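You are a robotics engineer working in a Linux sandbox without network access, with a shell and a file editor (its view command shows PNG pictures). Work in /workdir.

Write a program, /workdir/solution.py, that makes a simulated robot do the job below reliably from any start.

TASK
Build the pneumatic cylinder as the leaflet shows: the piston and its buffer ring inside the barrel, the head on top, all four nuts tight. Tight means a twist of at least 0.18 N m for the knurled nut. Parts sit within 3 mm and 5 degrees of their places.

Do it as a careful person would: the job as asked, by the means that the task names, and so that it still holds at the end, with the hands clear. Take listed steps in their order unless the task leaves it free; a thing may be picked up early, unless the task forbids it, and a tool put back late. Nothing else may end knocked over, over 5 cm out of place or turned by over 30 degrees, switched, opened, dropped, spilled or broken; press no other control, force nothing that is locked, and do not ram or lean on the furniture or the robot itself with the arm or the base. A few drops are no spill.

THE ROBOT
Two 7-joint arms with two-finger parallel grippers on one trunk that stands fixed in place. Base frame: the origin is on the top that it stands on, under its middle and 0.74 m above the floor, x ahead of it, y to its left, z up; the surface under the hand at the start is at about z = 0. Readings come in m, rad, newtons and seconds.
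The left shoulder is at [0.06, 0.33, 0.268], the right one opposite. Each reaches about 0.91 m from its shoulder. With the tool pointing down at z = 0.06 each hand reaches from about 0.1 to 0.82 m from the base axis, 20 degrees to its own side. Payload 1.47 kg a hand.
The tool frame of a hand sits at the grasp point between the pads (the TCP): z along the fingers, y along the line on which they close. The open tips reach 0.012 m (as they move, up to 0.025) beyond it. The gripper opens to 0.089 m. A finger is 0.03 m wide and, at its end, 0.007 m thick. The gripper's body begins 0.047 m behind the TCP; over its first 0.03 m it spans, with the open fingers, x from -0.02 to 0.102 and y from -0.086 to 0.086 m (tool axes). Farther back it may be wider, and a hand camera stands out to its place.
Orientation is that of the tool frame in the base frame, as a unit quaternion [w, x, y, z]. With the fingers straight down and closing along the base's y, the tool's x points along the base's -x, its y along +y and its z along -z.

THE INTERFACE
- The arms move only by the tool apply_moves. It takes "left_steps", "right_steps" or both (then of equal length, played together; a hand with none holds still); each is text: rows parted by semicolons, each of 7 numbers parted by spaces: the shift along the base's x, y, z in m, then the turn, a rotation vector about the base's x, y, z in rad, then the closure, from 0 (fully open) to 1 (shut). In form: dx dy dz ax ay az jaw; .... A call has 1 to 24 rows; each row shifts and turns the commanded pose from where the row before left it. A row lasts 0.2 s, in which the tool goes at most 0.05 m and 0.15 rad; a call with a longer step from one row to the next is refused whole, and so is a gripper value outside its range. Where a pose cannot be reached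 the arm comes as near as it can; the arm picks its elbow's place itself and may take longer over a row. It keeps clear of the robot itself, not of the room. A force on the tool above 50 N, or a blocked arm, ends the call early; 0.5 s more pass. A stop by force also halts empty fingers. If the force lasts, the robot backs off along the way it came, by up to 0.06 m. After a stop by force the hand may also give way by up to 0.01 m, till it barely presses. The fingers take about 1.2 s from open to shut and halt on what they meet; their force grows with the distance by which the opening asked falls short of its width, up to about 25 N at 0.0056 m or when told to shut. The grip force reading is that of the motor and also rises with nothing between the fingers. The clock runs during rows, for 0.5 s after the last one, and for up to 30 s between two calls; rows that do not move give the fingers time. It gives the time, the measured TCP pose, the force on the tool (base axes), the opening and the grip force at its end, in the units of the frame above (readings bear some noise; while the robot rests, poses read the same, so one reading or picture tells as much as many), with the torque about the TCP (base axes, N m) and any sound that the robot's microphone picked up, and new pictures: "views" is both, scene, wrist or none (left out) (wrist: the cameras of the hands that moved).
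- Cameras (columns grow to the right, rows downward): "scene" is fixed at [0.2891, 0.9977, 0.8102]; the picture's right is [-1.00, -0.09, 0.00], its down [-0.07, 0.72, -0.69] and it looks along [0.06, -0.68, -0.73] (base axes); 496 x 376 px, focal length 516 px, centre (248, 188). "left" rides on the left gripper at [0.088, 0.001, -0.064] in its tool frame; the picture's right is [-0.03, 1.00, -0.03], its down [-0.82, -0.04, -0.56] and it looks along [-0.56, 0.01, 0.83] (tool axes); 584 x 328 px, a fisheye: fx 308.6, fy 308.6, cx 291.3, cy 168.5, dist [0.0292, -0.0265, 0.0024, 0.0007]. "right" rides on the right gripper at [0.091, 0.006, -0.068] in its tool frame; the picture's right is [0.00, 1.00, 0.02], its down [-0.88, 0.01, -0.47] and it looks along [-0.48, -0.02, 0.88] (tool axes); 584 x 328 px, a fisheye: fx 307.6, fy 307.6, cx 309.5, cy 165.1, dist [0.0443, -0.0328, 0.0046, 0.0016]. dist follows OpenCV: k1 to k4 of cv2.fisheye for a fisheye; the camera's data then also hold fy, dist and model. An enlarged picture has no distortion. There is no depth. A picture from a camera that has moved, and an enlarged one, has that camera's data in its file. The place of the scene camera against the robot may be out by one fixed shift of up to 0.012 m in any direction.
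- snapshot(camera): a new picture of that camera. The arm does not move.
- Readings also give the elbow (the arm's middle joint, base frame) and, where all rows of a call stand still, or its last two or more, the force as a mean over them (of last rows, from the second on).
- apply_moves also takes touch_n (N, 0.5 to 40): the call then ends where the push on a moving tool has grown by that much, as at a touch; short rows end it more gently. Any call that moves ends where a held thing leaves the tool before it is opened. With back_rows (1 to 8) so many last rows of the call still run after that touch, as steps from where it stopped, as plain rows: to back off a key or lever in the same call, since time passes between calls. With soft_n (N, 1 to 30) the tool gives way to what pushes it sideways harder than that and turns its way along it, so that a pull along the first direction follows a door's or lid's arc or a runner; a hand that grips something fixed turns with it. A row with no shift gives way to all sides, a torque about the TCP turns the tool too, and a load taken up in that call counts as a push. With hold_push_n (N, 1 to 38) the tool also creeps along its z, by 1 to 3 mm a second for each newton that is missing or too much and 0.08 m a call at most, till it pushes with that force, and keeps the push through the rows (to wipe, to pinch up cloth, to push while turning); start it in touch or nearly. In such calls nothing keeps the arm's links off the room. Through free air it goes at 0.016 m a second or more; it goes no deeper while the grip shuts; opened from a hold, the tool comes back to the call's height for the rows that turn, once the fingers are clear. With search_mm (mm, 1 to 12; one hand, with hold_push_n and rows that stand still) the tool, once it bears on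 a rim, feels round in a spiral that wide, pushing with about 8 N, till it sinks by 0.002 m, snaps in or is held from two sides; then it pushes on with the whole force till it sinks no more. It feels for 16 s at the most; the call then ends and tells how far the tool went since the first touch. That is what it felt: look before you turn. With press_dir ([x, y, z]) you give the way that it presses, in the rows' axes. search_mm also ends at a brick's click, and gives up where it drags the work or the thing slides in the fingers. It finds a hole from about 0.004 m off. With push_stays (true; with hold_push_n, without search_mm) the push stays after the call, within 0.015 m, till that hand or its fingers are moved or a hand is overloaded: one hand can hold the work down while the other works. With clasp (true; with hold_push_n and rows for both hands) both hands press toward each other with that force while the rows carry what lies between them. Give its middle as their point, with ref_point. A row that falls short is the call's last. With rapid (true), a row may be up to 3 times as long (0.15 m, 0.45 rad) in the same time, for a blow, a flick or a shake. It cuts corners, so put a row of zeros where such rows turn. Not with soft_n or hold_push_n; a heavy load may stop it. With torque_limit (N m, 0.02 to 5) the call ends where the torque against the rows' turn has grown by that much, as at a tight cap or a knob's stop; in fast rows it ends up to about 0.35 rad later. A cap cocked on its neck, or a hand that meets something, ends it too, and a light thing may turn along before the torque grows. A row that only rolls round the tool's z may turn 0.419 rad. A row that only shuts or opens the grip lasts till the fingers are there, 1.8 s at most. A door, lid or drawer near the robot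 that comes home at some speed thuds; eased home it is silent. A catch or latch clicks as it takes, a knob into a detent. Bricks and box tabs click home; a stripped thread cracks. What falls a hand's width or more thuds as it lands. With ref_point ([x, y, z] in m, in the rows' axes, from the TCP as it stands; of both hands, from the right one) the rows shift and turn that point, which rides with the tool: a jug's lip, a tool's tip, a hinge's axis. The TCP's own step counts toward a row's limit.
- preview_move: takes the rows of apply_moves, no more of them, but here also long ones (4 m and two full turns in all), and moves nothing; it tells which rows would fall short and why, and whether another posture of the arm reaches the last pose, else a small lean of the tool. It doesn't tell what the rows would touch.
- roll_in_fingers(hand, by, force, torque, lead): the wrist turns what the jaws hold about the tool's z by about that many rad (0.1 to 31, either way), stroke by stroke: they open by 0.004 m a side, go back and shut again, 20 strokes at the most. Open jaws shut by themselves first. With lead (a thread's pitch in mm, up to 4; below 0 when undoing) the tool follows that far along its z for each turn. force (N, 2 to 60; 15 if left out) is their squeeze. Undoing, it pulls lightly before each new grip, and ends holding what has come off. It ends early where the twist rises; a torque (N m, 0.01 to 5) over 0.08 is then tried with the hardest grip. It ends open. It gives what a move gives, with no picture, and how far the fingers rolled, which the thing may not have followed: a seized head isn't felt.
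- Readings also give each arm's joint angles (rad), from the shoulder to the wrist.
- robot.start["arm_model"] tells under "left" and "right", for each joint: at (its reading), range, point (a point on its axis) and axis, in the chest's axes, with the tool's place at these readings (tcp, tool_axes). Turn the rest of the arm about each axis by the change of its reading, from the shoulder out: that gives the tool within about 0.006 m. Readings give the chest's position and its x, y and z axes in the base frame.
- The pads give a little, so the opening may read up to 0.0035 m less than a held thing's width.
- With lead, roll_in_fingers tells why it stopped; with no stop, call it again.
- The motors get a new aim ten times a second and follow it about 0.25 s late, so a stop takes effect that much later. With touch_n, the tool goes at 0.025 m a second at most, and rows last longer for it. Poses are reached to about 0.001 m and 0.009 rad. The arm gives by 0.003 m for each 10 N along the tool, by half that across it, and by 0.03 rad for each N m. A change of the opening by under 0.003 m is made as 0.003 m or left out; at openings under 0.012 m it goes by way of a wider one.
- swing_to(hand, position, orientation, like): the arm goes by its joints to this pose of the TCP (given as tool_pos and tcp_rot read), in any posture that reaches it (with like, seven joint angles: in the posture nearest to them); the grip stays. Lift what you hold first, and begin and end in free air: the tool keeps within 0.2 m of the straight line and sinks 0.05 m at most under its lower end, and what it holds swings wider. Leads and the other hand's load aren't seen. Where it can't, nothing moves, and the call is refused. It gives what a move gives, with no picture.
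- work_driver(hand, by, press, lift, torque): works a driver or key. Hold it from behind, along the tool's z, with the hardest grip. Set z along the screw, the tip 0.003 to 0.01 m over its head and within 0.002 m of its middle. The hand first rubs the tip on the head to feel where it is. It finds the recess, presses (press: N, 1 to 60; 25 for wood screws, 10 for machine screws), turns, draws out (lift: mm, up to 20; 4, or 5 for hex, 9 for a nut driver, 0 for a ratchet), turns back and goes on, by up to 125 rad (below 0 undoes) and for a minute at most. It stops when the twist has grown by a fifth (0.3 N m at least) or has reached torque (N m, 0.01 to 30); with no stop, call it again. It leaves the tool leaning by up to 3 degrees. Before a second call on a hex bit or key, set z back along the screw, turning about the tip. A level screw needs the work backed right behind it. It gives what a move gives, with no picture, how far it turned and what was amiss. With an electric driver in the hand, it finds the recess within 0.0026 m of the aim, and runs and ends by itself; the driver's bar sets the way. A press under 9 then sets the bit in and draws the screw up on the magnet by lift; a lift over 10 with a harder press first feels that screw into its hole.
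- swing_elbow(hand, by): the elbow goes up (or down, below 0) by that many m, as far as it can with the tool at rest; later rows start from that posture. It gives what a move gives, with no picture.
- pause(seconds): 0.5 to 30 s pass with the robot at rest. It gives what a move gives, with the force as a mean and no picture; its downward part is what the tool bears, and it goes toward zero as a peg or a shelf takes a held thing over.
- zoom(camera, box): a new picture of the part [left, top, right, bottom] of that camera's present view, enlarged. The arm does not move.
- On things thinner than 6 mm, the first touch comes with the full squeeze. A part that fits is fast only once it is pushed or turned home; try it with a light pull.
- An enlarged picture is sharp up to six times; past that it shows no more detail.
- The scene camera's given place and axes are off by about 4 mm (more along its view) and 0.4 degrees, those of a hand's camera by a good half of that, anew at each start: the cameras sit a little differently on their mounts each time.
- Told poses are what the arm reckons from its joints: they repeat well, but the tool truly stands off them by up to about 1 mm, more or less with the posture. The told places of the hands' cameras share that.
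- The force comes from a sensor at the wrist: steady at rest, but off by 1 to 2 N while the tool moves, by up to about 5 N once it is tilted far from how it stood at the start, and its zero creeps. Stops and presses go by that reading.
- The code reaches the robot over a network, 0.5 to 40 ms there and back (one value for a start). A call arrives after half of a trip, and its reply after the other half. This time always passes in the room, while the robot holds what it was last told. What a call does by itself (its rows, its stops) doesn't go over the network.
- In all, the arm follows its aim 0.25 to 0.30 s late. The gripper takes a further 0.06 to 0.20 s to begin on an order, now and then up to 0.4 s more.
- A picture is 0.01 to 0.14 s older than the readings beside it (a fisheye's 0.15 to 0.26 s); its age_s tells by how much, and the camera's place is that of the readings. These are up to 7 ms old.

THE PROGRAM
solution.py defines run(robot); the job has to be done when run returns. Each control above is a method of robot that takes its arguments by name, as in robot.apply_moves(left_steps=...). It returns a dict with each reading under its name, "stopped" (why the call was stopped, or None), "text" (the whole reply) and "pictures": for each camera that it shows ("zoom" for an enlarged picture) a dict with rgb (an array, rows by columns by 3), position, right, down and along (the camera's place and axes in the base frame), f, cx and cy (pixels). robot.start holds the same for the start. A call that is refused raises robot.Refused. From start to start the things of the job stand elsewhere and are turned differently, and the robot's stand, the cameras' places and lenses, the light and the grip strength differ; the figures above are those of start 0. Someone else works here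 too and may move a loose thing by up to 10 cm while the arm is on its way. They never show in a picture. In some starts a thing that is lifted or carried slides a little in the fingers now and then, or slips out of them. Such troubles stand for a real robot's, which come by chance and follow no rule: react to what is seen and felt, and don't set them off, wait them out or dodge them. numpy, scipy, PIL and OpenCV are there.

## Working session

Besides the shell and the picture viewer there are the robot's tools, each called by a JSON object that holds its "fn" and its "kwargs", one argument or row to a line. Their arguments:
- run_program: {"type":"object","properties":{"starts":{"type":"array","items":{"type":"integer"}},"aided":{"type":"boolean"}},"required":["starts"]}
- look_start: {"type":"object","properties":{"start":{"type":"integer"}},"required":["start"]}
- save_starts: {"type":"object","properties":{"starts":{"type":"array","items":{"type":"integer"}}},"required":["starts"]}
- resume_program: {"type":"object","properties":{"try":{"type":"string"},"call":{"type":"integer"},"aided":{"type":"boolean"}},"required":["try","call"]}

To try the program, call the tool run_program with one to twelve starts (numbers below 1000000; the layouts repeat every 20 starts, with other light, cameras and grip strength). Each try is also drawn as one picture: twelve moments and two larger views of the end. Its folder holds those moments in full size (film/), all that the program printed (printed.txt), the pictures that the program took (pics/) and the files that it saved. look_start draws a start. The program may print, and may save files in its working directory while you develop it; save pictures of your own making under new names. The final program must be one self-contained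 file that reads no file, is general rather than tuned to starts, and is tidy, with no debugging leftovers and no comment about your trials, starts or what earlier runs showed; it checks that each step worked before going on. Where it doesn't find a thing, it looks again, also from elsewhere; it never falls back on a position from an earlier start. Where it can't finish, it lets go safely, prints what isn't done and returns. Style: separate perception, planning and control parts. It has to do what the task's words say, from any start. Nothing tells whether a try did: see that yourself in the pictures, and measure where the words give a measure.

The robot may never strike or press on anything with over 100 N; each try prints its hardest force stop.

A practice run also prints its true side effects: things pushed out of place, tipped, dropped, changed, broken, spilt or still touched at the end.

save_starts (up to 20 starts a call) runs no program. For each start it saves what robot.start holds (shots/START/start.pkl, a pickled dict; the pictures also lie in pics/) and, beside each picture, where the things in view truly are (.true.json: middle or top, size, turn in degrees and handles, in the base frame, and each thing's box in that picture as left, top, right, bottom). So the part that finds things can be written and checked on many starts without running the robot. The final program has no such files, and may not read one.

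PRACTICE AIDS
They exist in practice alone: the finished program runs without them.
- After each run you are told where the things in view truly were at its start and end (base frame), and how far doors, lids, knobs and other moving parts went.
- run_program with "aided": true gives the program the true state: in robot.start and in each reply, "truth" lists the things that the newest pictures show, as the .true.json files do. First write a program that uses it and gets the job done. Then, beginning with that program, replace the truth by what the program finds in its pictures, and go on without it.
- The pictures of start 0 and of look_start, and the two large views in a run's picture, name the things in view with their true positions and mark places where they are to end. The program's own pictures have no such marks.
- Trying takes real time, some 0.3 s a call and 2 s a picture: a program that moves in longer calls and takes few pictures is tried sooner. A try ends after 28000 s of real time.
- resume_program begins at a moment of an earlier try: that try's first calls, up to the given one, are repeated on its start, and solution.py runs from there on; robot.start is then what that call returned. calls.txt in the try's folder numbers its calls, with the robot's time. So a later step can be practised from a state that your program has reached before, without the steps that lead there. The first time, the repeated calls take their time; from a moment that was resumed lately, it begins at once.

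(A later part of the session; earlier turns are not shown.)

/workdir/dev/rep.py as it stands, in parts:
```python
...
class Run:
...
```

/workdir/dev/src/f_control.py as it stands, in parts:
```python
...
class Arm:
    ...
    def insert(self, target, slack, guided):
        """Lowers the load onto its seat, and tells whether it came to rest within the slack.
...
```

```bash
cd /workdir && cat dev/src/a_geometry.py dev/src/b_models.py
```

```text
"""Builds the pneumatic cylinder: barrel, piston, buffer ring, head and four tight nuts.

The file has five parts: geometry and models, perception, planning, control, and the job.
Lengths are in metres and angles in radians, except in the part drawings (millimetres).
"""
import itertools
from collections import namedtuple
from contextlib import suppress
from functools import cached_property, lru_cache

import cv2
import numpy as np
from scipy.ndimage import maximum_filter1d
from scipy.spatial.transform import Rotation

# ======================================================================================
# Geometry
# ======================================================================================

MM = 1e-3
X, Y, Z = np.eye(3)


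def rotation(vector):
    return cv2.Rodrigues(np.asarray(vector, float))[0]


def rotation_vector(matrix):
    return Rotation.from_matrix(matrix).as_rotvec()


def norm(vectors):
    return np.sqrt(np.square(vectors).sum(-1))


def unit(vectors):
    return vectors / np.maximum(norm(vectors), 1e-12)[..., None]


def wrap(angle, period=2 * np.pi):
    return (angle + period / 2) % period - period / 2


def bearing(vector):
    return np.arctan2(vector[..., 1], vector[..., 0])


def level(angle):
    """The horizontal unit vector with this bearing."""
    return np.stack([np.cos(angle), np.sin(angle), 0 * angle], -1)


def swing(source, target):
    """The shortest rotation that takes one unit vector to another."""
    axis = np.cross(source, target)
    return rotation(unit(axis) * np.arctan2(norm(axis), source @ target))


class Pose:
    """A rigid placement; calling it maps points from its frame to the parent frame."""

    def __init__(self, p=(0, 0, 0), R=None):
        self.p = np.asarray(p, float)
        self.R = np.eye(3) if R is None else R

    def __call__(self, points):
        return np.asarray(points) @ self.R.T + self.p

    def __matmul__(self, other):
        return Pose(self(other.p), self.R @ other.R)

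    def local(self, points):
        return (points - self.p) @ self.R

    def inverse(self):
        return Pose(-self.p @ self.R, self.R.T)

    def shifted(self, offset):
        return Pose(self.p + offset, self.R)

    def turned(self, matrix, pivot):
        return Pose(pivot + matrix @ (self.p - pivot), matrix @ self.R)

    @property
    def axis(self):
        return self.R[:, 2]


def slab_span(origin, rays, half):
    """Where rays enter and leave the space between two parallel planes."""
    inverse = 1 / np.where(abs(rays) < 1e-9, 1e-9, rays)
    return -origin * inverse - half * abs(inverse), -origin * inverse + half * abs(inverse)


def tube_span(origin, rays, radius):
    """Where rays enter and leave an endless cylinder round the z axis."""
    square = np.maximum(rays[:, 0] ** 2 + rays[:, 1] ** 2, 1e-12)
    middle = -(rays[:, :2] @ origin[:2]) / square
    spread = middle ** 2 - (origin[:2] @ origin[:2] - radius ** 2) / square
    half = np.sign(spread) * np.sqrt(abs(spread))
    return middle - half, middle + half


class Solid:
    """A box, or a cylinder along its own z that may have a bore."""

    def __init__(self, pose, half, paint=None, is_round=False, bore=0.0):
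        self.pose, self.half = pose, np.asarray(half, float)
        self.paint, self.is_round, self.bore = paint, is_round, bore

    def placed(self, pose, scale=1.0):
        return Solid(pose @ Pose(self.pose.p * scale, self.pose.R), self.half * scale,
                     self.paint, self.is_round, self.bore * scale)

    def padded(self):
        """The solid a little larger and with no known paint, to mask it out of pictures."""
        return Solid(self.pose, self.half + 0.004)

    def distance(self, points):
        """Signed distance of points from the surface, with the bore filled in."""
        local = self.pose.local(points)
        if self.is_round:
            excess = np.stack([np.hypot(local[..., 0], local[..., 1]), abs(local[..., 2])], -1)
            excess = excess - self.half[1:]
        else:
            excess = abs(local) - self.half
        return norm(np.maximum(excess, 0)) + np.minimum(excess.max(-1), 0)

    def hit(self, eye, rays):
        """The rays that meet the solid, how far they go, and how much the surface faces up.

        The wall of the bore is given as facing down, since little light gets there.
        """
        origin, rays = self.pose.local(eye), rays @ self.pose.R
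        spans = [slab_span(origin[2], rays[:, 2], self.half[2])]
        if self.is_round:
            spans.append(tube_span(origin, rays, self.half[0]))
        else:
            spans += [slab_span(origin[k], rays[:, k], self.half[k]) for k in (1, 0)]
        entries, exits = np.array(spans).transpose(1, 0, 2)
        near, far = entries.max(0), exits.min(0)
        index = np.flatnonzero((near < far) & (near > 0))
        near, far, rays, face = near[index], far[index], rays[index], entries[:, index].argmax(0)
        up = self.pose.R[2]
        facing = -np.sign(rays[np.arange(len(index)), 2 - face]) * up[2 - face]
        if self.is_round:
            radial = (origin[:2] + near[:, None] * rays[:, :2]) / self.half[0]
            facing = np.where(face == 0, facing, radial @ up[:2])
        if self.bore:
            opens, closes = tube_span(origin, rays, self.bore)
            within = (opens < near) & (near < closes)
            near, facing = np.where(within, closes, near), np.where(within, -1.0, facing)
        solid = near < far
        return index[solid], near[solid], facing[solid]

    def outline(self, eye, spacing):
        """Points along the edges and the contour as seen from the eye, with their tangents."""
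        curves, lines = [], []
        if self.is_round:
            for radius, end in itertools.product(filter(None, (self.half[0], self.bore)), (-1, 1)):
                count = int(np.clip(2 * np.pi * radius / spacing, 12, 80))
                angles = np.arange(count) * 2 * np.pi / count
                curves.append((radius * level(angles) + end * self.half[2] * Z,
                               level(angles + np.pi / 2)))
            origin = self.pose.local(eye)
            if norm(origin[:2]) > self.half[0]:
                graze = np.arccos(self.half[0] / norm(origin[:2]))
                lines = [(self.half[0] * level(bearing(origin) + side * graze), 2)
                         for side in (-1, 1)]
        else:
            lines = [(np.insert(signs, k, 0) * self.half, k)
                     for k in range(3) for signs in itertools.product((-1, 1), repeat=2)]
        for middle, k in lines:
            count = int(min(2 * self.half[k] / spacing + 0.5, 40))
            along = np.tile(np.eye(3)[k], (count, 1))
            steps = (2 * np.arange(count) + 1 - count) / max(count, 1) * self.half[k]
            curves.append((middle + along * steps[:, None], along))
        points, tangents = (np.concatenate(column) for column in zip(*curves))
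        return self.pose(points), tangents @ self.pose.R.T

    def surface(self, spacing):
        """Points spread over the outer surface."""
        axes = [np.linspace(-1, 1, int(np.ceil(2 * half / spacing)) + 1) for half in self.half]
        if self.is_round:
            axes[:2] = [np.linspace(-1, 1, max(len(axes[0]), 4) | 1)] * 2
        grid = np.stack(np.meshgrid(*axes), -1).reshape(-1, 3)
        grid = grid[abs(grid).max(1) == 1]
        if self.is_round:
            grid[:, :2] = unit(grid[:, :2]) * abs(grid[:, :2]).max(1, keepdims=True)
        return self.pose(grid * self.half)


def box(xs, ys, zs, paint=None):
    """A box between the given bounds, in millimetres."""
    low, high = np.sort([xs, ys, zs]).T * MM
    return Solid(Pose((low + high) / 2), (high - low) / 2, paint)


def disc(radius, zs, paint=None, bore=0.0, at=(0, 0)):
    """An upright cylinder between two heights, in millimetres."""
    return Solid(Pose(np.array([*at, np.mean(zs)]) * MM),
                 np.array([radius, radius, np.ptp(zs) / 2]) * MM, paint, True, bore * MM)


def strut(start, end, radius, paint=None):
    """A cylinder between two points, in metres."""
    start, end = np.asarray(start, float), np.asarray(end, float)
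    axis = unit(end - start) * (1 if end[2] >= start[2] else -1)
    return Solid(Pose((start + end) / 2, swing(Z, axis)), (radius, radius, norm(end - start) / 2),
                 paint, True)


# ======================================================================================
# Models of the parts, the bench and the robot
# ======================================================================================

# A paint is a colour facing up and a colour facing sideways, as multiples of the bench's RGB.
BLUE = np.array([[0.50, 0.92, 1.35], [0.32, 0.52, 0.78]])
BRASS = np.array([[1.70, 1.38, 0.60], [0.95, 0.70, 0.32]])
RED = np.array([[1.30, 0.45, 0.40], [0.95, 0.30, 0.25]])
BLACK = np.array([[0.40, 0.40, 0.40], [0.28, 0.28, 0.28]])
METAL = np.array([[1.60, 1.52, 1.45], [0.85, 0.85, 0.85]])
BEVEL = np.array([[0.95, 0.92, 0.88], [0.85, 0.85, 0.85]])
STEEL = BEVEL[[1, 1]]
PAPER = np.array([[1.25, 1.15, 1.08], [1.20, 1.10, 1.03]])
GLASS = np.array([[0.70, 0.88, 0.84], [0.40, 0.58, 0.53]])
GLASS_COVER = 0.4

CORNERS = np.array([(1, 1), (-1, 1), (-1, -1), (1, -1)])
ROD_PLACES = 27.0 * CORNERS
ROD_TOP = 111.3

# The parts at nominal size, each upright with its foot at the origin.
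SHAPES = {
    "base": [box((-36, 36), (-36, 36), (0, 22), BLUE),
             box((-58, 58), (-29.7, 29.7), (0, 5), METAL),
             box((-8, 8), (-55, 55), (3, 19)),
             disc(19.6, (22, 26), BEVEL), disc(17.6, (26, 28), METAL),
             *[disc(3.5, (5, 5.02), BLACK, at=place) for place in CORNERS * (48, 18)],
             *[disc(3, (22, ROD_TOP - 1), BEVEL, at=place) for place in ROD_PLACES],
             *[disc(2, (ROD_TOP - 1, ROD_TOP), METAL, at=place) for place in ROD_PLACES]],
    "barrel": [disc(24, (0, 70), GLASS, bore=20.5)],
    "piston": [disc(19.6, (0, 5), BRASS), disc(19.6, (5, 11), BLACK),
               disc(19.6, (11, 14.8), BRASS[[1, 1]]), disc(18.3, (14.8, 16), BRASS),
               disc(6, (16, 102), STEEL), disc(4, (102, 104), METAL)],
    "ring": [disc(15, (0.6, 13.4), RED, bore=6.6)],
    "head": [disc(19.6, (0, 5)), box((-36, 36), (-36, 36), (5, 17), BLUE),
             *[disc(3.7, (17, 17.02), BLACK * 0.6, at=place) for place in ROD_PLACES],
             disc(14, (17, 30), np.array([BEVEL[0], BLUE[0] * 0.85]), bore=6.5),
             disc(13, (30, 31), METAL, bore=6.8)],
    "nut": [disc(8, (0, 14), BLACK, bore=3.4), disc(12.8, (14, 24.6), BLACK, bore=3.6)],
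    "leaflet": [box((-210, 210), (0, 192), (0, 5), PAPER),
                box((-210, 210), (0, 3), (0, 299), PAPER).placed(
                    Pose(6 * MM * Z, rotation(-np.pi / 6 * X))),
                *[box((x - 3, x + 3), (150, 192), (0, 220)) for x in (-147, 147)]],
}
# Where the parts sit in the base's frame, in the leaflet's order.
SEATS = (("barrel", (0, 0, 22)), ("piston", (0, 0, 28)), ("ring", (0, 0, 44)), ("head", (0, 0, 87)),
         *(("nut", (x, y, 104)) for x, y in ROD_PLACES))
NUT_SEATS = SEATS[4:]
THREAD_LEAD = MM
# Parts that take a firm push, and how far above their seats they are guided.
GUIDED = {"piston": 0.060, "head": 0.013}
# The bench's back rail, in the frame of the leaflet, which stands roughly parallel to it.
RAIL = [box((-900, 900), (0, 500), (0, 105)).placed(Pose(0.21 * Y, rotation(skew * Z)))
        for skew in (-0.14, 0.14)]
# The stand between the arms, and the arms' columns, in the base frame.
TRUNK = [disc(52, (0, 55)), box((-95, 75), (-32, 32), (55, 110)),
         strut((0, 0, 0.1), (-0.2, 0, 0.7), 0.028),
         *[solid for y in (330, -330) for solid in (
             disc(64, (0, 15), at=(60, y)), disc(52, (15, 190), at=(60, y)),
             box((-20, 140), (y - 72, y + 72), (-9, 1)))]]
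SIDES = {"left": 1, "right": -1}
OTHER = {"left": "right", "right": "left"}
SHOULDERS = {hand: np.array([0.06, 0.33 * side, 0.268]) for hand, side in SIDES.items()}
UPPER_ARM, FOREARM, HAND_LENGTH, WRIST_OFFSET = 0.2977, 0.351, 0.247, 0.076
FULL_GAP = 0.089


@lru_cache(None)
def drawing(kind, fitted):
    """The solids of a shape with the parts that are fitted to it, and points on their surface."""
    solids = SHAPES[kind] + [solid.placed(Pose(np.array(place) * MM))
                             for part, place in fitted for solid in SHAPES[part]]
    return solids, np.concatenate([solid.surface(0.014) for solid in solids])


class Thing:
    """One of the SHAPES at a pose and a scale; the base also lists its filled SEATS."""

    def __init__(self, kind, pose, scale, fitted=()):
        self.kind, self.pose, self.scale, self.fitted = kind, pose, scale, fitted
        self.shape, hull = drawing(kind, fitted)
        self.points = pose(hull * scale)
        self.centre = pose((hull.min(0) + hull.max(0)) / 2 * scale)
        self.radius = norm(self.points - self.centre).max()
        self.tilt = np.arccos(np.clip(pose.axis[2], -1, 1))

    def at(self, pose, scale=None):
        return Thing(self.kind, pose, scale or self.scale, self.fitted)

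    def filled(self, seats):
        return Thing(self.kind, self.pose, self.scale, tuple(seats))

    def shifted(self, offset):
        return self.at(self.pose.shifted(offset))

    def resting_on(self, height):
        return self.shifted((height - self.points[:, 2].min()) * Z)

    def point(self, x=0.0, y=0.0, z=0.0):
        """A point of the drawing, in the frame that the thing stands in."""
        return self.pose(np.array([x, y, z]) * MM * self.scale)

    def seated(self, seat):
        """The part of a seat, as it sits on this base."""
        return Thing(seat[0], Pose(self.point(*seat[1]), self.pose.R), self.scale)

    @cached_property
    def solids(self):
        return [solid.placed(self.pose, self.scale) for solid in self.shape]


def slack_of(kind):
    """How far above its seat a part may be once it is put on; a nut has yet to be screwed down."""
    return 0.0095 if kind == "nut" else 0.0028


def solids_of(things):
    return [solid for thing in things for solid in thing.solids]


def fingertip(gap):
    """How far the tips reach beyond the TCP; the fingers swing on parallel links."""
    return np.sqrt(0.055 ** 2 - (0.0355 - (FULL_GAP - gap) / 2) ** 2) - 0.030


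def finger_solids(gap):
    """Boxes round both fingers and their links, in the tool frame."""
    tip, inner = fingertip(gap) / MM, gap / 2 / MM
    return [box((-half, half), (side * (inner + near), side * min(inner + far, 87)),
                (tip - top, tip - foot))
            for side in (1, -1) for half, near, far, top, foot in (
                (13.5, 0, 7, 3, 0), (16.5, 0, 7, 42, 3), (9.5, 7, 12.5, 42, 4),
                (14, 1, 20, 56, 35), (13, 10, 32, 65, 44 + 0.16 * inner),
                (8, 20, 50, 95, 52 + 0.4 * inner))]


def hand_solids(gap):
    """The whole gripper with its camera and the last link of the arm, in the tool frame."""
    return finger_solids(gap) + [
        box((-25, 34), (-52, 52), (-80, -46)), box((-38, 41), (-52, 52), (-175, -80)),
        box((-57, -38), (-25, 25), (-118, -78)), disc(40, (-275, -175)),
        box((78, 114), (-20, 20), (-100, -61)), strut((0.04, 0, -0.12), (0.085, 0, -0.088), 0.008)]


def pad_solids(gap):
    """The exact outline of the fingers' ends, with their rounded corners, in the tool frame."""
    tip, inner, paint = fingertip(gap) / MM, gap / 2 / MM, BLACK[[1, 1]]
    solids = []
    for side in (1, -1):
        for half, near, far, end, corner in ((14.9, 0.3, 2.6, tip - 1.15, 3.7),
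                                             (16.4, 2.6, 6.9, tip + 0.8, 6.15)):
            ys = side * (inner + near), side * (inner + far)
            solids += [box((-half, half), ys, (tip - 36, end - corner), paint),
                       box((corner - half, half - corner), ys, (tip - 36, end), paint)]
            solids += [strut(*[np.array([x, y, end - corner]) * MM for y in ys], corner * MM, paint)
                       for x in (corner - half, half - corner)]
        solids += [box((-half, half), (side * (inner + near), side * (inner + 14)), (tip - 60, end))
                   for half, near, end in ((18, -1, tip - 28), (10, 7, tip))]
    return solids


def arm_joints(hand, places, axes):
    """Roughly where the elbow and the wrist are, for tool places and tool axes."""
    shoulder = SHOULDERS[hand]
    flange = places - HAND_LENGTH * axes
    outward = level(bearing(flange - shoulder))
    wrist = flange - WRIST_OFFSET * unit(outward - (outward * axes).sum(-1, keepdims=True) * axes)
    span = np.clip(norm(wrist - shoulder), 0.06, UPPER_ARM + FOREARM - MM)[..., None]
    line = unit(wrist - shoulder)
    along = (span ** 2 + UPPER_ARM ** 2 - FOREARM ** 2) / (2 * span)
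    above = unit(np.cross(line, np.cross(Z, outward)))
    return shoulder + along * line + np.sqrt(UPPER_ARM ** 2 - along ** 2) * above, wrist


def link_solids(hand, pose):
    elbow, wrist = arm_joints(hand, pose.p, pose.axis)
    chain = [SHOULDERS[hand] - 0.1 * Z, SHOULDERS[hand], elbow, wrist, pose(-HAND_LENGTH * Z)]
    return [strut(start - 0.04 * unit(end - start), end + 0.04 * unit(end - start), radius)
            for start, end, radius in zip(chain, chain[1:], (0.085, 0.075, 0.07, 0.05))]
```

{"fn": "resume_program", "kwargs": {
  "try": "029_start12",
  "call": 303,
  "aided": true
}}

```text
start 12: the program ran to its end; ended at 986 s after 295 calls; force stops 0; side effects: ac base is still touched; picture: runs/032_start12/film.png
truly, at the start (base frame, m): cylinder base middle [0.363, 0.22, 0.054], turned -66.0 degrees; cylinder barrel middle [0.475, 0.385, 0.033], turned 67.0 degrees; piston middle [0.207, 0.129, 0.05], turned -48.0 degrees; buffer ring middle [0.338, 0.082, 0.004], turned -44.0 degrees; cylinder head middle [0.578, 0.353, 0.013], turned -124.0 degrees; knurled nut middle [0.322, 0.329, 0.01], turned -138.0 degrees; knurled nut middle [0.237, 0.261, 0.01], turned -168.0 degrees; knurled nut middle [0.232, -0.216, 0.01], turned -105.0 degrees; knurled nut middle [0.256, -0.001, 0.01], turned 108.0 degrees; cylinder leaflet middle [0.469, -0.016, 0.125], turned -135.0 degrees
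truly, at the end (base frame, m): cylinder base middle [0.37, 0.201, 0.054], turned -86.0 degrees; cylinder barrel middle [0.38, 0.202, 0.055], turned 61.0 degrees; piston middle [0.38, 0.202, 0.078], turned 7.0 degrees; buffer ring middle [0.38, 0.201, 0.049], turned -34.0 degrees; cylinder head middle [0.38, 0.202, 0.101], turned -87.0 degrees; knurled nut middle [0.351, 0.227, 0.115], turned -31.0 degrees; knurled nut middle [0.405, 0.231, 0.115], turned 9.0 degrees; knurled nut middle [0.409, 0.176, 0.115], turned 163.0 degrees; knurled nut middle [0.354, 0.173, 0.115], turned -7.0 degrees; cylinder leaflet middle [0.469, -0.016, 0.125], turned -135.0 degrees
['2.9', '0.4', 'inf', 'inf', 'inf', 'inf', 'inf', 'inf']
left 15.2 11

r0 n0: 0.27s4 
r0 n2: 0.27s65 
r0 n1: 0.27s1 
r0 n3: 0.27s3 
r1 n0: 0.10s0 0.15s0 0.20s0 0.27s0 
r1 n2: 0.10s6 0.15s6 0.20s5 0.27s10 
r1 n1: 0.10s0 0.15s0 0.20s0 0.27s1 
r1 n3: 0.10s2 0.15s2 0.20s1 0.27s2 
r2 n0: 0.10s0 0.15s0 0.20s0 0.27s1 
r2 n2: 0.10s3 0.15s2 0.20s1 0.27s0 
r2 n1: 0.10s0 0.15s0 0.20s0 0.27s0 
r2 n3: 0.10s-2 0.15s0 0.20s1 0.27s1 
r3 n0: 0.10s0 0.15s0 0.20s0 0.27s0 
r3 n2: 0.10s0 0.15s0 0.20s0 0.27s0 
r3 n1: 0.10s0 0.15s0 0.20s0 0.27s0 
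r3 n3: 0.10s-1 0.15s0 0.20s0 0.27s1
```

```bash
cd /workdir && export OMP_NUM_THREADS=1; cat dev/ev.sh dev/lg.sh; cat dev/rep.py; bash dev/ev.sh 029:17 0 70
```

```text
#!/bin/bash
# ev.sh run [first] [lines]
awk -v a=${2:-0} '$1>=a' /workdir/runs/${1/:/_start}/log.txt | grep -E "DROP|MISHAP|recognise|perched|seat_gap|set_down|GONE|CHANGED|leant|SWING|search_mm|approach +the (barrel|piston|ring|head|nut)" | sed -E 's/ +/ /g; s/mv.*NOTE//; s/\.[0-9] ([-0-9yt])/ \1/g; s/recognise/rec/; s/score //' | awk '!/ rec / || $NF>0.3' | cut -c1-100 | head -${3:-14}
#!/bin/bash
# lg.sh run firstcall lastcall
awk -v a=$2 -v b=$3 '$1>=a && $1<=b' /workdir/runs/${1/:/_start}/log.txt | sed -E 's/STOP stopped in row ([0-9]+) \([a-z ]+\): (.{22}).*/STOP \1 \2/; s/ +/ /g' | cut -c1-${4:-165}
from load import *
exec(open('/workdir/dev/state.py').read())
from PIL import Image
class Run:
    def __init__(s,name):
        s.dir=glob.glob('/workdir/runs/'+name.replace(':','_start'))[0];R=pickle.load(open(s.dir+'/rec.pkl','rb'));s.R=R
        s.calls={i+1+R['first']:c for i,c in enumerate(R['calls'])}
        files=[f for f in sorted(glob.glob(s.dir+'/pics/*.png'),key=lambda f:int(f.split('/')[-1].split('_')[0])) if '/000_' not in f]
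        ns=[n for n,c in s.calls.items() if c['pics']];s.files=dict(zip(ns,files[len(files)-len(ns):] if len(files)>=len(ns) else files));s.npics=(len(ns),len(files))
    def data(s,n):
        d=dict(next(iter(s.calls[n]['pics'].values())))
        d['rgb']=cv2.imdecode(d['png'],1) if 'png' in d else np.array(Image.open(s.files[n]).convert('RGB'));return d
    def job(s,n,state=None):
        rd={}
        for k in sorted(s.calls):
            if k<=n and 't' in s.calls[k]['reply']: rd=s.calls[k]['reply']
        st=state or s.calls[n].get('state') or [m[2] for m in s.R['marks'] if m[0]<=n][-1]
        return set_state(types.SimpleNamespace(Refused=KeyError,start=s.calls[n].get('readings',rd)),st)
    def arm(s,job,n): return job.arms[s.calls[n]['kw']['camera']=='right']
    def pic(s,n):
        j=s.job(n);return j.picture(s.arm(j,n),s.data(n))
    def truth(s,n): return truth(s.calls[n]['reply'])
    def show(s,ns,cols=3,scale=.7):
        ims=[]
        for n in ns:
            im=np.ascontiguousarray(s.data(n)['rgb'][...,::-1]);cv2.putText(im,str(n),(3,16),0,.6,(0,255,255),1);ims.append(im)
        mont(ims,cols,'/tmp/m.png',scale)
if __name__=='__main__': Run(sys.argv[1]).show(list(map(int,sys.argv[4:])),int(sys.argv[2]),float(sys.argv[3]))
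22 31 rec base[263 379 -10 y88 t0.0] 0.41
22 31 rec base[169 150 -4 y88 t0.0] 0.74
22 31 rec head[263 379 -4 y-1 t0.0] 0.81
22 31 rec piston[254 -253 -4 y-0 t0.0] 0.69
22 31 rec ring[425 282 -5 y0 t0.0] 0.87
22 31 rec nut[326 50 -5 y0 t0.0] 0.83
22 31 rec nut[129 -101 -5 y0 t0.0] 0.85
22 31 rec nut[202 -370 -4 y-0 t0.0] 0.88
22 31 rec nut[178 -284 -5 y0 t0.0] 0.85
22 31 rec nut[41 743 -5 y0 t0.0] 0.39
22 31 rec nut[15 740 -5 y0 t0.0] 0.41
22 31 rec nut[175 757 3 y-133 t70.6] 0.42
22 31 rec barrel[204 3 -5 y0 t0.0] 0.70
49 90 > set_down
63 120 approach the barrel: left cost 0.18 pitch 0.00
81 143 seat_gap barrel 1.0
84 148 approach the piston: left cost 0.22 pitch 0.00
104 175 seat_gap piston -0.0
107 183 approach the ring: left cost 0.49 pitch 0.00
125 221  the left tool went since the first touch: [0.0001, -0.0004, -0.0001]
129 225 seat_gap ring -1.0
132 234 approach the head: left cost 1.31 pitch 0.00
140 244 MISHAP the head slipped out of the fingers
145 249 rec head[318 250 -4 y78 t0.0] 0.89
156 268 seat_gap ring -0.3
159 275 approach the head: left cost 0.43 pitch 0.00
177 299 seat_gap head 0.2
181 310 approach the nut: left cost 0.23 pitch 0.00
202 335 seat_gap nut 5.1
205 344 approach the nut: left cost 1.09 pitch 0.00
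223 413 approach the nut: left cost 0.29 pitch 0.00
242 437 seat_gap nut 5.5
245 447 approach the nut: left cost 1.09 pitch 0.00
265 520 swing_to SWING [0.261 0.52 0.42 ] les: [-0.384, -0.976, -0.34, 2.309, -0.024, 1.408, -0.635]
268 526 approach the nut: right cost 3.45 pitch -0.30
275 533 > set_down
287 555 approach the nut: right cost 0.07 pitch 0.00
298 568 MISHAP the base is not where it was
302 570 rec base[262 -115 -4 y132 t0.0] 0.63
310 597  the right tool went since the first touch: [-0.0002, 0.0003, -0.0003]
311 598 MISHAP the nut did not go down onto its seat
322 625  the right tool went since the first touch: [-0.0002, -0.0001, -0.0004]
323 626 MISHAP the nut did not go down onto its seat
326 627 > set_down
344 656 seat_gap nut -0.2
348 666 approach the nut: right cost 0.24 pitch 0.00
362 698  the right tool went since the first touch: [-0.0004, -0.0004, -0.0018]
364 716  the right tool went since the first touch: [-0.0009, 0.0002, -0.0013]
366 735  the right tool went since the first touch: [-0.0006, 0.0002, -0.0018]
368 753  the right tool went since the first touch: [-0.0003, -0.0007, -0.0016]
370 771  the right tool went since the first touch: [-0.0005, 0.0005, -0.0006]
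371 772 MISHAP the nut did not go down onto its seat
382 799  the right tool went since the first touch: [-0.0004, 0.0, -0.0005]
383 800 MISHAP the nut did not go down onto its seat
386 801 > set_down
```

```bash
cd /workdir && cat dev/src/d_search.py
```

```text
def mounting(told, pictures, gap):
    """The camera's true pose on the hand, from pictures of the fingers, and how good it is."""
    pose, _, quality = align(pad_solids(gap), Pose(), 1.0, told.p, pictures, [],
                             freedom((2 * MM,) * 3, (0.003,) * 3),
                             np.array([8, 6, 4, 2, 1, 0.6, 0.6]) * MM)
    return pose.inverse() @ told, quality


def plane_grid(xs, ys, cell):
    x, y = np.meshgrid(np.arange(*xs, cell), np.arange(*ys, cell), indexing="ij")
    return np.stack([x, y, 0 * x], -1)


def find_leaflet(pictures, bench):
    """The standing leaflet: the pose at which its board covers paper, not bench, in all views."""
    cell = 0.008
    grid = plane_grid((-0.2, 1.2), (-0.9, 0.9), cell)
    board = SHAPES["leaflet"][1]
    rungs = board.pose(np.linspace(-0.95, 0.8, 6)[:, None] * board.half[2] * Z)
    layers = np.zeros((len(rungs), *grid.shape[:2]), np.float32)
    for picture in pictures:
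        red, blue = chroma(picture.colour)
        plain = ramp(np.hypot(red, blue), 0.35, 0.25) * ramp(picture.colour.mean(-1), 0.4, 0.6)
        paper = plain * (2 * ramp(red - blue, 0.03, 0.09) - 1) - ramp(-blue, 0.4, 0.6)
        paper = cv2.GaussianBlur(paper * picture.open_share([]), (0, 0), 2)
        layers += [sample(paper, picture.project(grid + (bench + z) * Z)) for z in rungs[:, 2]]
    probes = [(k, x, rung[1], weight) for k, rung in enumerate(rungs) for x, weight
              in [(-0.225, -2), (0.225, -2), *((x, 1) for x in np.linspace(-0.2, 0.2, 7))]]
    probes += [(0, x, y, weight) for x in np.linspace(-0.2, 0.2, 7)
               for y, weight in ((-0.015, -2), (0.08, 1), (0.16, 1))]
    margin = 40
    rows, columns = np.array(grid.shape[:2]) - 2 * margin

    def fit(scale):
        best = -np.inf, None
        for yaw in np.radians(np.arange(-180, 1, 3)):
            turn, score = rotation(yaw * Z), 0
            for k, x, y, weight in probes:
                i, j = margin + np.round(turn[:2, :2] @ (x * scale, y) / cell).astype(int)
                score = score + weight * layers[k, i:i + rows, j:j + columns]
            if score.max() > best[0]:
                i, j = np.unravel_index(score.argmax(), score.shape)
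                best = score.max(), Pose(grid[i + margin, j + margin] + bench * Z, turn)
        leaflet = Thing("leaflet", best[1], scale)
        for reach in (0.02, 0.01):
            leaflet, quality = refine(leaflet, pictures, [],
                                      freedom((0.01, 0.01, 0.005), (0, 0, 0.05), 0.04), reach)
        return leaflet, quality

    return best_fit(map(fit, np.linspace(0.91, 1.09, 5)))


# For each part: its tint, the height and radius of a patch of that tint (mm), and the
# tilts at which it can rest, with the turn after which it then looks the same (degrees).
LOOKS = {
    "base": ("blue", 18, 42, [(0, 180)]),
    "head": ("blue", 15, 42, [(0, 90), (180, 90), (90, 360), (147.5, 360)]),
    "piston": ("brass", 15, 18, [(0, 0), (99, 360)]),
    "ring": ("red", 11, 15, [(0, 0), (90, 180)]),
    "nut": ("dark", 17, 13, [(0, 0), (180, 0), (90, 360), (70.5, 360)]),
    "barrel": ("glass", 32, 26, [(0, 0), (90, 180)]),
}
COUNTS = {kind: 4 if kind == "nut" else 1 for kind in LOOKS}
PLAUSIBLE, CERTAIN = 0.5, 0.78


def marker_height(part):
    """The height of the part's patch of tint; on a closed cylinder that is the head."""
    return 100 if SEATS[3] in part.fitted else LOOKS[part.kind][1]


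def spots(part, pictures, masks, grid):
    """Places on the grid where a patch of the part's tint stands out from the bench, best first."""
    tint, _, radius, _ = LOOKS[part.kind]
    grid = grid + marker_height(part) * MM * Z
    seen, tinted, bare = sum(
        np.array([sample(mask * layer, picture.project(grid))
                  for layer in (1, picture.tints[..., TINTS.index(tint)], picture.bare)])
        for picture, mask in zip(pictures, masks))
    radius = radius * MM * part.scale / (grid[1, 0, 0] - grid[0, 0, 0])
    span = np.arange(-int(2.8 * radius), int(2.8 * radius) + 1)
    distance = np.hypot(*np.meshgrid(span, span)) / radius

    def share(layer, near, far):
        zone = ((distance >= near) & (distance < far)).astype(np.float32)
        return cv2.filter2D(layer, -1, zone) / (cv2.filter2D(seen, -1, zone) + zone.sum() / 4)

    response = share(tinted, 0, 1) - 0.7 * share(tinted, 1.35, 1.8)
    response *= ramp(share(bare, 1.5, 2.8), 0.15, 0.4)
    peaks = (response > 0.12) & (response == cv2.dilate(response, (distance < 1.2).astype(np.uint8)))
    return grid[peaks][np.argsort(-response[peaks])]


class Patch:
    """The tints that a picture shows round a point, on a small grid of rays, to try poses on."""

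    def __init__(self, picture, centre, radius, reach, others, cells=20):
        self.eye, self.cell = picture.pose.p, radius / cells
        self.slack = int(np.ceil(reach / self.cell))
        self.axes = (swing(picture.pose.axis, unit(centre - self.eye)) @ picture.pose.R)[:, :2].T
        span = np.arange(-cells - self.slack, cells + self.slack + 1) * self.cell
        points = centre + np.stack(np.meshgrid(span, span), -1) @ self.axes
        depth, colour = render(self.eye, unit(points - self.eye).reshape(-1, 3),
                               others + picture.robot_solids)
        self.inner = (slice(self.slack, self.slack + 2 * cells + 1),) * 2
        self.rays = unit(points[self.inner] - self.eye)
        self.seen = sample(picture.tints, picture.project(points))
        unknown = np.isnan(colour[:, 0]) | (depth < norm(centre - self.eye))
        self.open = (picture.frames(points) & ~unknown.reshape(points.shape[:2])).astype(np.float32)
        self.backed = np.isfinite(depth).reshape(points.shape[:2])[self.inner]
        self.behind = tints(np.nan_to_num(colour, nan=1.0)).reshape(self.seen.shape)
        self.baseline = self.open * (self.behind * (2 * self.seen - self.behind)).sum(-1)
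        self.seen *= self.open[..., None]

    def expected(self, thing):
        _, colour = render(self.eye, self.rays.reshape(-1, 3), thing.solids)
        colour = np.nan_to_num(colour, nan=1.0).reshape(self.rays.shape)
        return tints(colour), (colour != 1).any(-1).astype(np.float32)

    def best_shift(self, thing):
        """How much of the patch the thing explains at best, and its shift across the view."""
        expected, cover = self.expected(thing)
        pairs = [(self.open, -np.square(expected).sum(-1)), (self.baseline, -cover)]
        pairs += [(self.seen[..., k], 2 * expected[..., k])
                  for k in range(len(TINTS)) if expected[..., k].any()]
        gain = sum(cv2.matchTemplate(image, template, cv2.TM_CCORR) for image, template in pairs)
        _, best, _, place = cv2.minMaxLoc(gain)
        return best, (np.array(place) - self.slack) * self.cell @ self.axes

    def overlap(self, thing):
        """Areas of the thing's tint: seen where expected, either of the two, in view, in all."""
        expected, cover = self.expected(thing)
        k = TINTS.index(LOOKS[thing.kind][0])
        visible = expected[..., k] * self.open[self.inner]
        rim = cv2.dilate(cover, None, iterations=4) * (self.behind[self.inner][..., k] < 0.3)
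        seen = self.seen[self.inner][..., k] * np.maximum(cover, rim)
        if TINTS[k] == "glass":  # Its tint shows against the bench alone.
            seen = np.where(self.backed, 0.6 * visible, seen)
        return np.sum([np.minimum(seen, visible), np.maximum(seen, visible), visible,
                       expected[..., k]], (1, 2)) + 1e-6


def tint_match(thing, pictures, others):
    """How well the thing's tint is where it should be, and how many views' worth can be seen."""
    shared, either, visible, whole = sum(
        Patch(picture, thing.centre, 1.2 * thing.radius, 0, others).overlap(thing)
        for picture in pictures)
    return shared / (either + 0.03 * whole), visible / whole * len(pictures)


def evidence(thing, edge_quality, pictures, others):
    """How well edges and tints together bear a thing out."""
    return np.sqrt(edge_quality * tint_match(thing, pictures, others)[0])


def best_fit(fits):
    return max(fits, key=lambda fit: fit[1])


def confirm(thing, pictures, others, reach=0.004, grow=0.0):
    """A resting thing fitted from a close guess, and the evidence for it."""
    rock = 0.02 if thing.tilt > 0.1 else 0
    play = freedom((0.005, 0.005, 0.4 * MM + 0.1 * grow), (rock, rock, 0.15), grow)
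    thing, quality = refine(thing, pictures, others, play, reach)
    return thing, evidence(thing, quality, pictures, others)


def recognise(part, spot, pictures, others, bench, grow=0.0):
    """The resting pose of a part near a spot that fits the pictures best, and how well."""
    best = part, 0.0
    for tilt, period in LOOKS[part.kind][3]:
        guesses = []
        for yaw in np.radians(np.arange(0, period or 1, 10 if part.radius > 0.03 else 20)):
            guess = part.at(Pose(R=rotation(yaw * Z) @ rotation(np.radians(tilt) * Y)))
            guesses.append(guess.shifted(spot - guess.point(z=marker_height(part))).resting_on(bench))
        centre = np.mean([guess.centre for guess in guesses], 0)
        radius = part.radius + norm(guesses[0].centre - centre)
        patch = Patch(pictures[0], centre, radius, 0.008 + part.radius / 4, others,
                      int(np.clip(radius / (2.5 * MM), 14, 32)))
        (_, shift), guess = max(((patch.best_shift(guess), guess) for guess in guesses),
                                key=lambda entry: entry[0][0])
        ray = centre + shift - patch.eye
        thing, score = confirm(guess.shifted(shift - ray * shift[2] / ray[2]), pictures, others,
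                               0.003 + part.radius / 20, grow)
        if score > best[1] + (0.04 if tilt and best[0].tilt < 0.1 else 0):
            best = thing, score
        if best[1] > CERTAIN:
            break
    return best


def clear_views(place, pictures, masks):
    """The few pictures that show a place best."""
    ring = place + 0.025 * level(np.arange(8) * np.pi / 4)
    merits = [sample(mask, picture.project(ring[None])).mean() ** 2 / norm(place - picture.pose.p)
              for picture, mask in zip(pictures, masks)]
    return [pictures[k] for k in np.argsort(merits)[::-1][:3] if merits[k] >= 0.4 * max(merits)]


def locate_held(thing, tool, grip_point, picture, others):
    """A held thing as it is now; it is taken to have slid or swung only if that fits clearly better."""
    fits = [refine(thing, [picture], others, freedom((0.4 * MM,) * 3, (0.004,) * 3), MM, grip_point)]
    if fits[0][1] < 0.72:
        play = freedom((0.004, 0.4 * MM, 0.004), (0.004, 0.12, 0.08), axes=tool.R)
        patch = Patch(picture, thing.centre, 1.3 * thing.radius, 0.014, others, 28)
        guesses = [thing, thing.shifted(-0.004 * Z)]
        for angle in np.radians([0, -10, 10, -22, 22]):
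            guess = thing.at(thing.pose.turned(rotation(angle * tool.R[:, 1]), grip_point))
            shift = patch.best_shift(guess)[1]
            guesses.append(guess.shifted(shift - (shift @ tool.R[:, 1]) * tool.R[:, 1]))
        fits += [refine(guess, [picture], others, play, 0.003, grip_point) for guess in guesses]
    return max(fits, key=lambda fit: fit[1] + 0.1 * (fit is fits[0]))


def seat_gap(base, seat, pictures, others):
    """How far above its seat a part is seen; infinite if it is not seen upright there."""
    part = base.seated(seat)
    others = others + base.filled(other for other in base.fitted if other != seat).solids
    play = freedom((0.5 * MM, 0.5 * MM, 0.004), (0.03, 0.03, 0.01))
    seen, quality = best_fit(refine(part.shifted(rise * Z), pictures, others, play, 0.003)
                             for rise in (0, 0.005))
    if seen.tilt > 0.06 or evidence(seen, quality, pictures, others) < 0.42:
        return np.inf
    return seen.centre[2] - part.centre[2]


def find_perched(seated, pictures, others):
    return seated, 0.0


class Scene:
    """What is known of the bench: its height, the leaflet, and the parts that are not in a hand."""

    def __init__(self):
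        self.bench, self.scale, self.sized = 0.0, 1.0, False
        self.leaflet = None
        self.things = []
        self.fitted = ()
        self.in_hand = None
        self.disproved, self.doubtful = [], []

    @property
    def furniture(self):
        if not self.leaflet:
            return []
        solids = self.leaflet.solids + [solid.placed(self.leaflet.pose) for solid in RAIL]
        return [solid.padded() for solid in solids]

    @property
    def base(self):
        return next(iter(self.of_kind("base")), None)

    def of_kind(self, kind):
        return [thing for thing in self.things if thing.kind == kind]

    def missing(self, kind):
        elsewhere = [part for part, _ in self.fitted] + [self.in_hand]
        return COUNTS[kind] - len(self.of_kind(kind)) - elsewhere.count(kind)

    @property
    def incomplete(self):
        return any(map(self.missing, COUNTS))

    def surroundings(self, thing=None):
        return self.furniture + solids_of(other for other in self.things if other is not thing)

    def replace(self, old, new):
        self.things = [thing for thing in self.things if thing is not old] + ([new] if new else [])
        return new

    def set_fitted(self, count):
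        self.fitted = SEATS[:count]
        self.replace(self.base, self.base.filled(self.fitted))

    def is_guided(self, part):
        """Whether a part is so far into its place that it only has to be pushed home."""
        if part.kind not in GUIDED:
            return False
        offset = part.pose.p - self.base.point(*dict(SEATS)[part.kind])
        return norm(offset[:2]) < 0.003 and 0 < offset[2] < GUIDED[part.kind] * self.scale

    def gap(self, seat, pictures):
        return seat_gap(self.base, seat, pictures, self.surroundings(self.base))

    def sits(self, seat, pictures):
        return self.gap(seat, pictures) < slack_of(seat[0])

    def measure(self, thing, pictures, in_front=()):
        """A known thing as close pictures show it, or None if it is not there."""
        seen, score = confirm(thing, pictures, self.surroundings(thing) + list(in_front), 0.007)
        if score < PLAUSIBLE:
            self.disproved.append(thing)
        return self.replace(thing, seen if score >= PLAUSIBLE else None)

    def review(self, pictures):
        """Checks that the last part still sits, and looks on the base for a missing next one."""
        if self.fitted and not self.sits(self.fitted[-1], pictures):
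            self.set_fitted(len(self.fitted) - 1)
        for seat in SEATS[len(self.fitted):][:1]:
            if self.missing(seat[0]) and seat[0] != "nut" and self.sits(seat, pictures):
                self.set_fitted(len(self.fitted) + 1)
            elif self.missing(seat[0]):
                thing, score = find_perched(self.base.seated(seat), pictures, self.surroundings())
                self.things += [thing] * (score > PLAUSIBLE + 0.1)

    def gauge(self, pictures, reach):
        """Takes the bench's height and the kit's size from several views of the base."""
        base, quality = refine(self.base, pictures, self.surroundings(self.base),
                               freedom((0.005,) * 3, (0, 0, 0.05), 0.03), reach)
        if quality > PLAUSIBLE:
            self.replace(self.base, base)
            self.bench, self.scale, self.sized = base.pose.p[2], base.scale, True
            self.things = [thing.at(thing.pose, self.scale).resting_on(self.bench)
                           for thing in self.things]
        return quality > PLAUSIBLE

    def update(self, pictures, keep=None):
        """Checks the known things that the pictures show, and looks for those that are missing."""
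        masks = [picture.open_share(self.furniture) for picture in pictures]
        for thing in [thing for thing in self.things if thing is not keep]:
            self.replace(thing, self.recheck(thing, clear_views(thing.centre, pictures, masks)))
        self.doubtful = []
        for kind in COUNTS:
            if self.missing(kind):
                self.search(kind, pictures, masks)
            if self.base and not self.sized:
                self.gauge(pictures, 0.005)

    def recheck(self, thing, views):
        others, distance = self.surroundings(thing), norm(thing.centre - views[0].pose.p)
        match, visible = tint_match(thing, views, others)
        if visible < 0.7 or distance > 0.6:
            return thing
        if match < 0.12:
            return None
        seen, score = confirm(thing, views, others)
        if score > PLAUSIBLE + 0.1:
            return seen if distance < 0.35 else thing
        found, better = recognise(thing, thing.point(z=marker_height(thing)), views, others, self.bench)
        return found if better > max(score + 0.1, PLAUSIBLE) else thing

    def search(self, kind, pictures, masks):
        """Adds the missing things of a kind that are clearly seen, and notes the doubtful ones."""
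        part = Thing(kind, Pose(), self.scale, self.fitted if kind == "base" else ())
        grid = plane_grid((-0.12, 0.85), (-0.85, 0.85), 0.004) + self.bench * Z
        known = [thing for thing in self.things if LOOKS[thing.kind][0] == LOOKS[kind][0]]
        places = [spot for spot in spots(part, pictures, masks, grid)
                  if all(norm((spot - thing.centre)[:2]) > 0.02 for thing in known)]
        finds = []
        for spot in places[:self.missing(kind) + 3]:
            thing, score = recognise(part, spot, clear_views(spot, pictures, masks),
                                     self.surroundings(), self.bench, 0.0 if self.sized else 0.05)
            errors = sum(old.kind == kind and norm(old.centre - thing.centre) < 0.025
                         for old in self.disproved)
            finds.append((thing, score - 0.1 * (thing.tilt > 0.1) - 0.06 * min(errors, 2)))
        for thing, score in sorted(finds, key=lambda entry: -entry[1]):
            overlaps = any(solid.distance(thing.points).min() < -0.005
                           for solid in solids_of(self.things))
            if self.missing(kind) and not overlaps and score > 0.15:
                (self.things if score > PLAUSIBLE else self.doubtful).append(thing)
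```

```bash
cd /workdir/dev && export OMP_NUM_THREADS=1; cat > /tmp/q.py <<'E'
import sys; sys.path.insert(0,'/workdir/dev')
from rep import *
r=Run(sys.argv[1]);last=None
for n,c in sorted(r.calls.items()):
    T=c['reply'].get('truth')
    if not T: continue
    b=[t for t in T if 'base' in t['name']]
    if not b: continue
    cur=(np.round(np.array(b[0]['centre'])*1000).tolist(),b[0]['yaw'])
    if last is None or abs(cur[1]-last[1])>3 or np.abs(np.array(cur[0])-last[0]).max()>4:
        print(n,cur);last=cur
E
python /tmp/q.py 029:17 | tail -12; bash lg.sh 029:17 256 268 150
```

```text
1 ([160.0, 150.0, 55.0], -92.0)
48 ([161.0, 176.0, 72.0], -92.0)
49 ([160.0, 176.0, 87.0], -92.0)
52 ([259.0, -142.0, 91.0], 52.0)
54 ([258.0, -141.0, 73.0], 52.0)
55 ([270.0, -126.0, 58.0], 52.0)
259 ([270.0, -122.0, 55.0], 43.0)
256 485 mv l 23 d 0.0 0.0 -1.3 torque_limit=0.12 -> 303.2 -116.3 151.3 h3.134 p0.002 j7 -2.01 F 2.8 -1.4 0.6 T 0.03 g 28.2 
257 492 mv l 23 d 0.0 0.0 0.0 torque_limit=0.12 -> 302.9 -116.0 151.0 h3.136 p0.000 j7 -2.01 F 2.2 -0.7 0.1 T 0.03 g 28.2 
258 499 mv l 23 d 0.0 0.0 0.0 torque_limit=0.12 -> 302.8 -116.1 151.1 h3.132 p0.004 j7 -2.00 F 2.6 -1.6 0.7 T 0.04 g 28.2 
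259 504 mv l 21 d 0.0 0.0 0.0 torque_limit=0.12 -> 303.7 -115.9 151.4 h-0.643 p0.002 j7 0.44 F 1.9 0.3 0.0 T -0.07 g 27.2 STOP 19 the torque grew by t
260 507 mv l 1 d 0.0 0.0 0.0 -> 303.0 -116.2 150.2 h-0.643 p0.002 j7 0.44 F 0.1 0.0 -0.1 T 0.01 g 34.6 
261 508 mv l 3 d 0.0 0.0 40.8 -> 302.9 -116.1 192.1 h-0.643 p0.004 j7 0.44 F -0.2 0.1 0.4 T 0.01 g 34.6 
261 508 > fit 6
263 516 mv l 24 d 27.1 569.8 202.6 -> 330.7 453.5 394.0 h-0.181 p0.323 j7 -0.33 F 0.2 0.4 -0.1 T -0.02 g 34.6 
264 518 mv l 6 d -70.0 66.3 25.3 -> 259.9 520.7 419.2 h0.005 p0.448 j7 -0.34 F 0.0 0.0 -0.3 T 0.01 g 34.6 
265 520 swing_to SWING [0.261 0.52 0.42 ] les: [-0.384, -0.976, -0.34, 2.309, -0.024, 1.408, -0.635]
266 521 mv r 1 d 0.0 0.0 0.0 -> 260.5 -520.2 418.6 h0.002 p0.448 j7 -0.64 F -0.4 0.6 -0.8 T -0.05 g 45.1 
268 526 mv r 21 d -60.3 150.4 -341.3 -> 199.7 -369.9 77.7 h-0.261 p-0.299 j7 -0.07 F -0.3 0.5 -0.7 T 0.02 g 45.1 
268 526 approach the nut: right cost 3.45 pitch -0.30
```

```bash
cd /workdir/dev && export OMP_NUM_THREADS=1; bash ev.sh 029:9 23 70; python /tmp/q.py 029:9
```

```text
25 45 swing_to SWING [ 0.26 -0.52 0.42] ngles: [-0.122, -1.066, -0.438, 2.299, -0.201, 1.44, -0.438]
43 70 MISHAP the base slipped out of the fingers
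47 73 rec base[204 34 -8 y83 t0.0] 0.83
58 89 > set_down
63 99 MISHAP the base slipped out of the fingers
68 104 rec base[196 77 -8 y119 t0.0] 0.83
82 125 > set_down
105 165 swing_to SWING [0.26 0.52 0.419] ngles: [-0.12, -1.068, -0.438, 2.299, -0.202, 1.44, -0.436]
109 173 approach the barrel: right cost 0.51 pitch 0.00
126 215  the right tool went since the first touch: [0.0007, 0.003, -0.0052]
128 233  the right tool went since the first touch: [-0.0056, 0.0006, -0.0025]
130 251  the right tool went since the first touch: [0.0012, 0.0027, -0.0028]
132 269  the right tool went since the first touch: [-0.0042, 0.0029, -0.0027]
134 288  the right tool went since the first touch: [0.0007, 0.0029, -0.003]
138 292 MISHAP the base is not where it was
140 292 rec base[190 114 -9 y42 t0.0] 0.68
149 308 seat_gap barrel 0.1
153 320 approach the piston: right cost 0.22 pitch 0.00
171 346 MISHAP the piston did not go down onto its seat
184 364 MISHAP the piston did not go down onto its seat
199 388 seat_gap piston 0.0
203 397 approach the ring: right cost 0.27 pitch 0.00
220 416 seat_gap ring -0.5
223 423 approach the head: right cost 0.41 pitch 0.00
240 444 seat_gap head 0.0
243 452 approach the nut: right cost 0.30 pitch 0.00
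263 475 MISHAP the nut did not catch the thread
271 488 > set_down
289 519 seat_gap head 0.1
293 534 approach the nut: right cost 0.24 pitch 0.00
313 559 MISHAP the nut did not catch the thread
331 560 MISHAP no hand can reach the base
348 560 MISHAP no hand can reach the base
350 560 > set_down
426 560 MISHAP no hand can reach a free place
428 560 > set_down
504 560 MISHAP no hand can reach a free place
514 589 swing_to SWING [ 0.26 -0.52 0.42] [-0.12, -1.07, -0.44, 2.302, -0.201, 1.435, -0.442]
1 ([214.0, 39.0, 50.0], 84.0)
43 ([214.0, 33.0, 50.0], 83.0)
57 ([236.0, 30.0, 60.0], 83.0)
58 ([235.0, 29.0, 75.0], 83.0)
61 ([227.0, 96.0, 84.0], 119.0)
62 ([227.0, 96.0, 65.0], 119.0)
63 ([205.0, 82.0, 50.0], 119.0)
81 ([223.0, 93.0, 59.0], 119.0)
82 ([224.0, 92.0, 75.0], 119.0)
85 ([177.0, 121.0, 84.0], -133.0)
86 ([177.0, 121.0, 65.0], -133.0)
87 ([194.0, 105.0, 51.0], -133.0)
126 ([191.0, 110.0, 50.0], -134.0)
130 ([186.0, 116.0, 50.0], -136.0)
134 ([185.0, 122.0, 50.0], -137.0)
```

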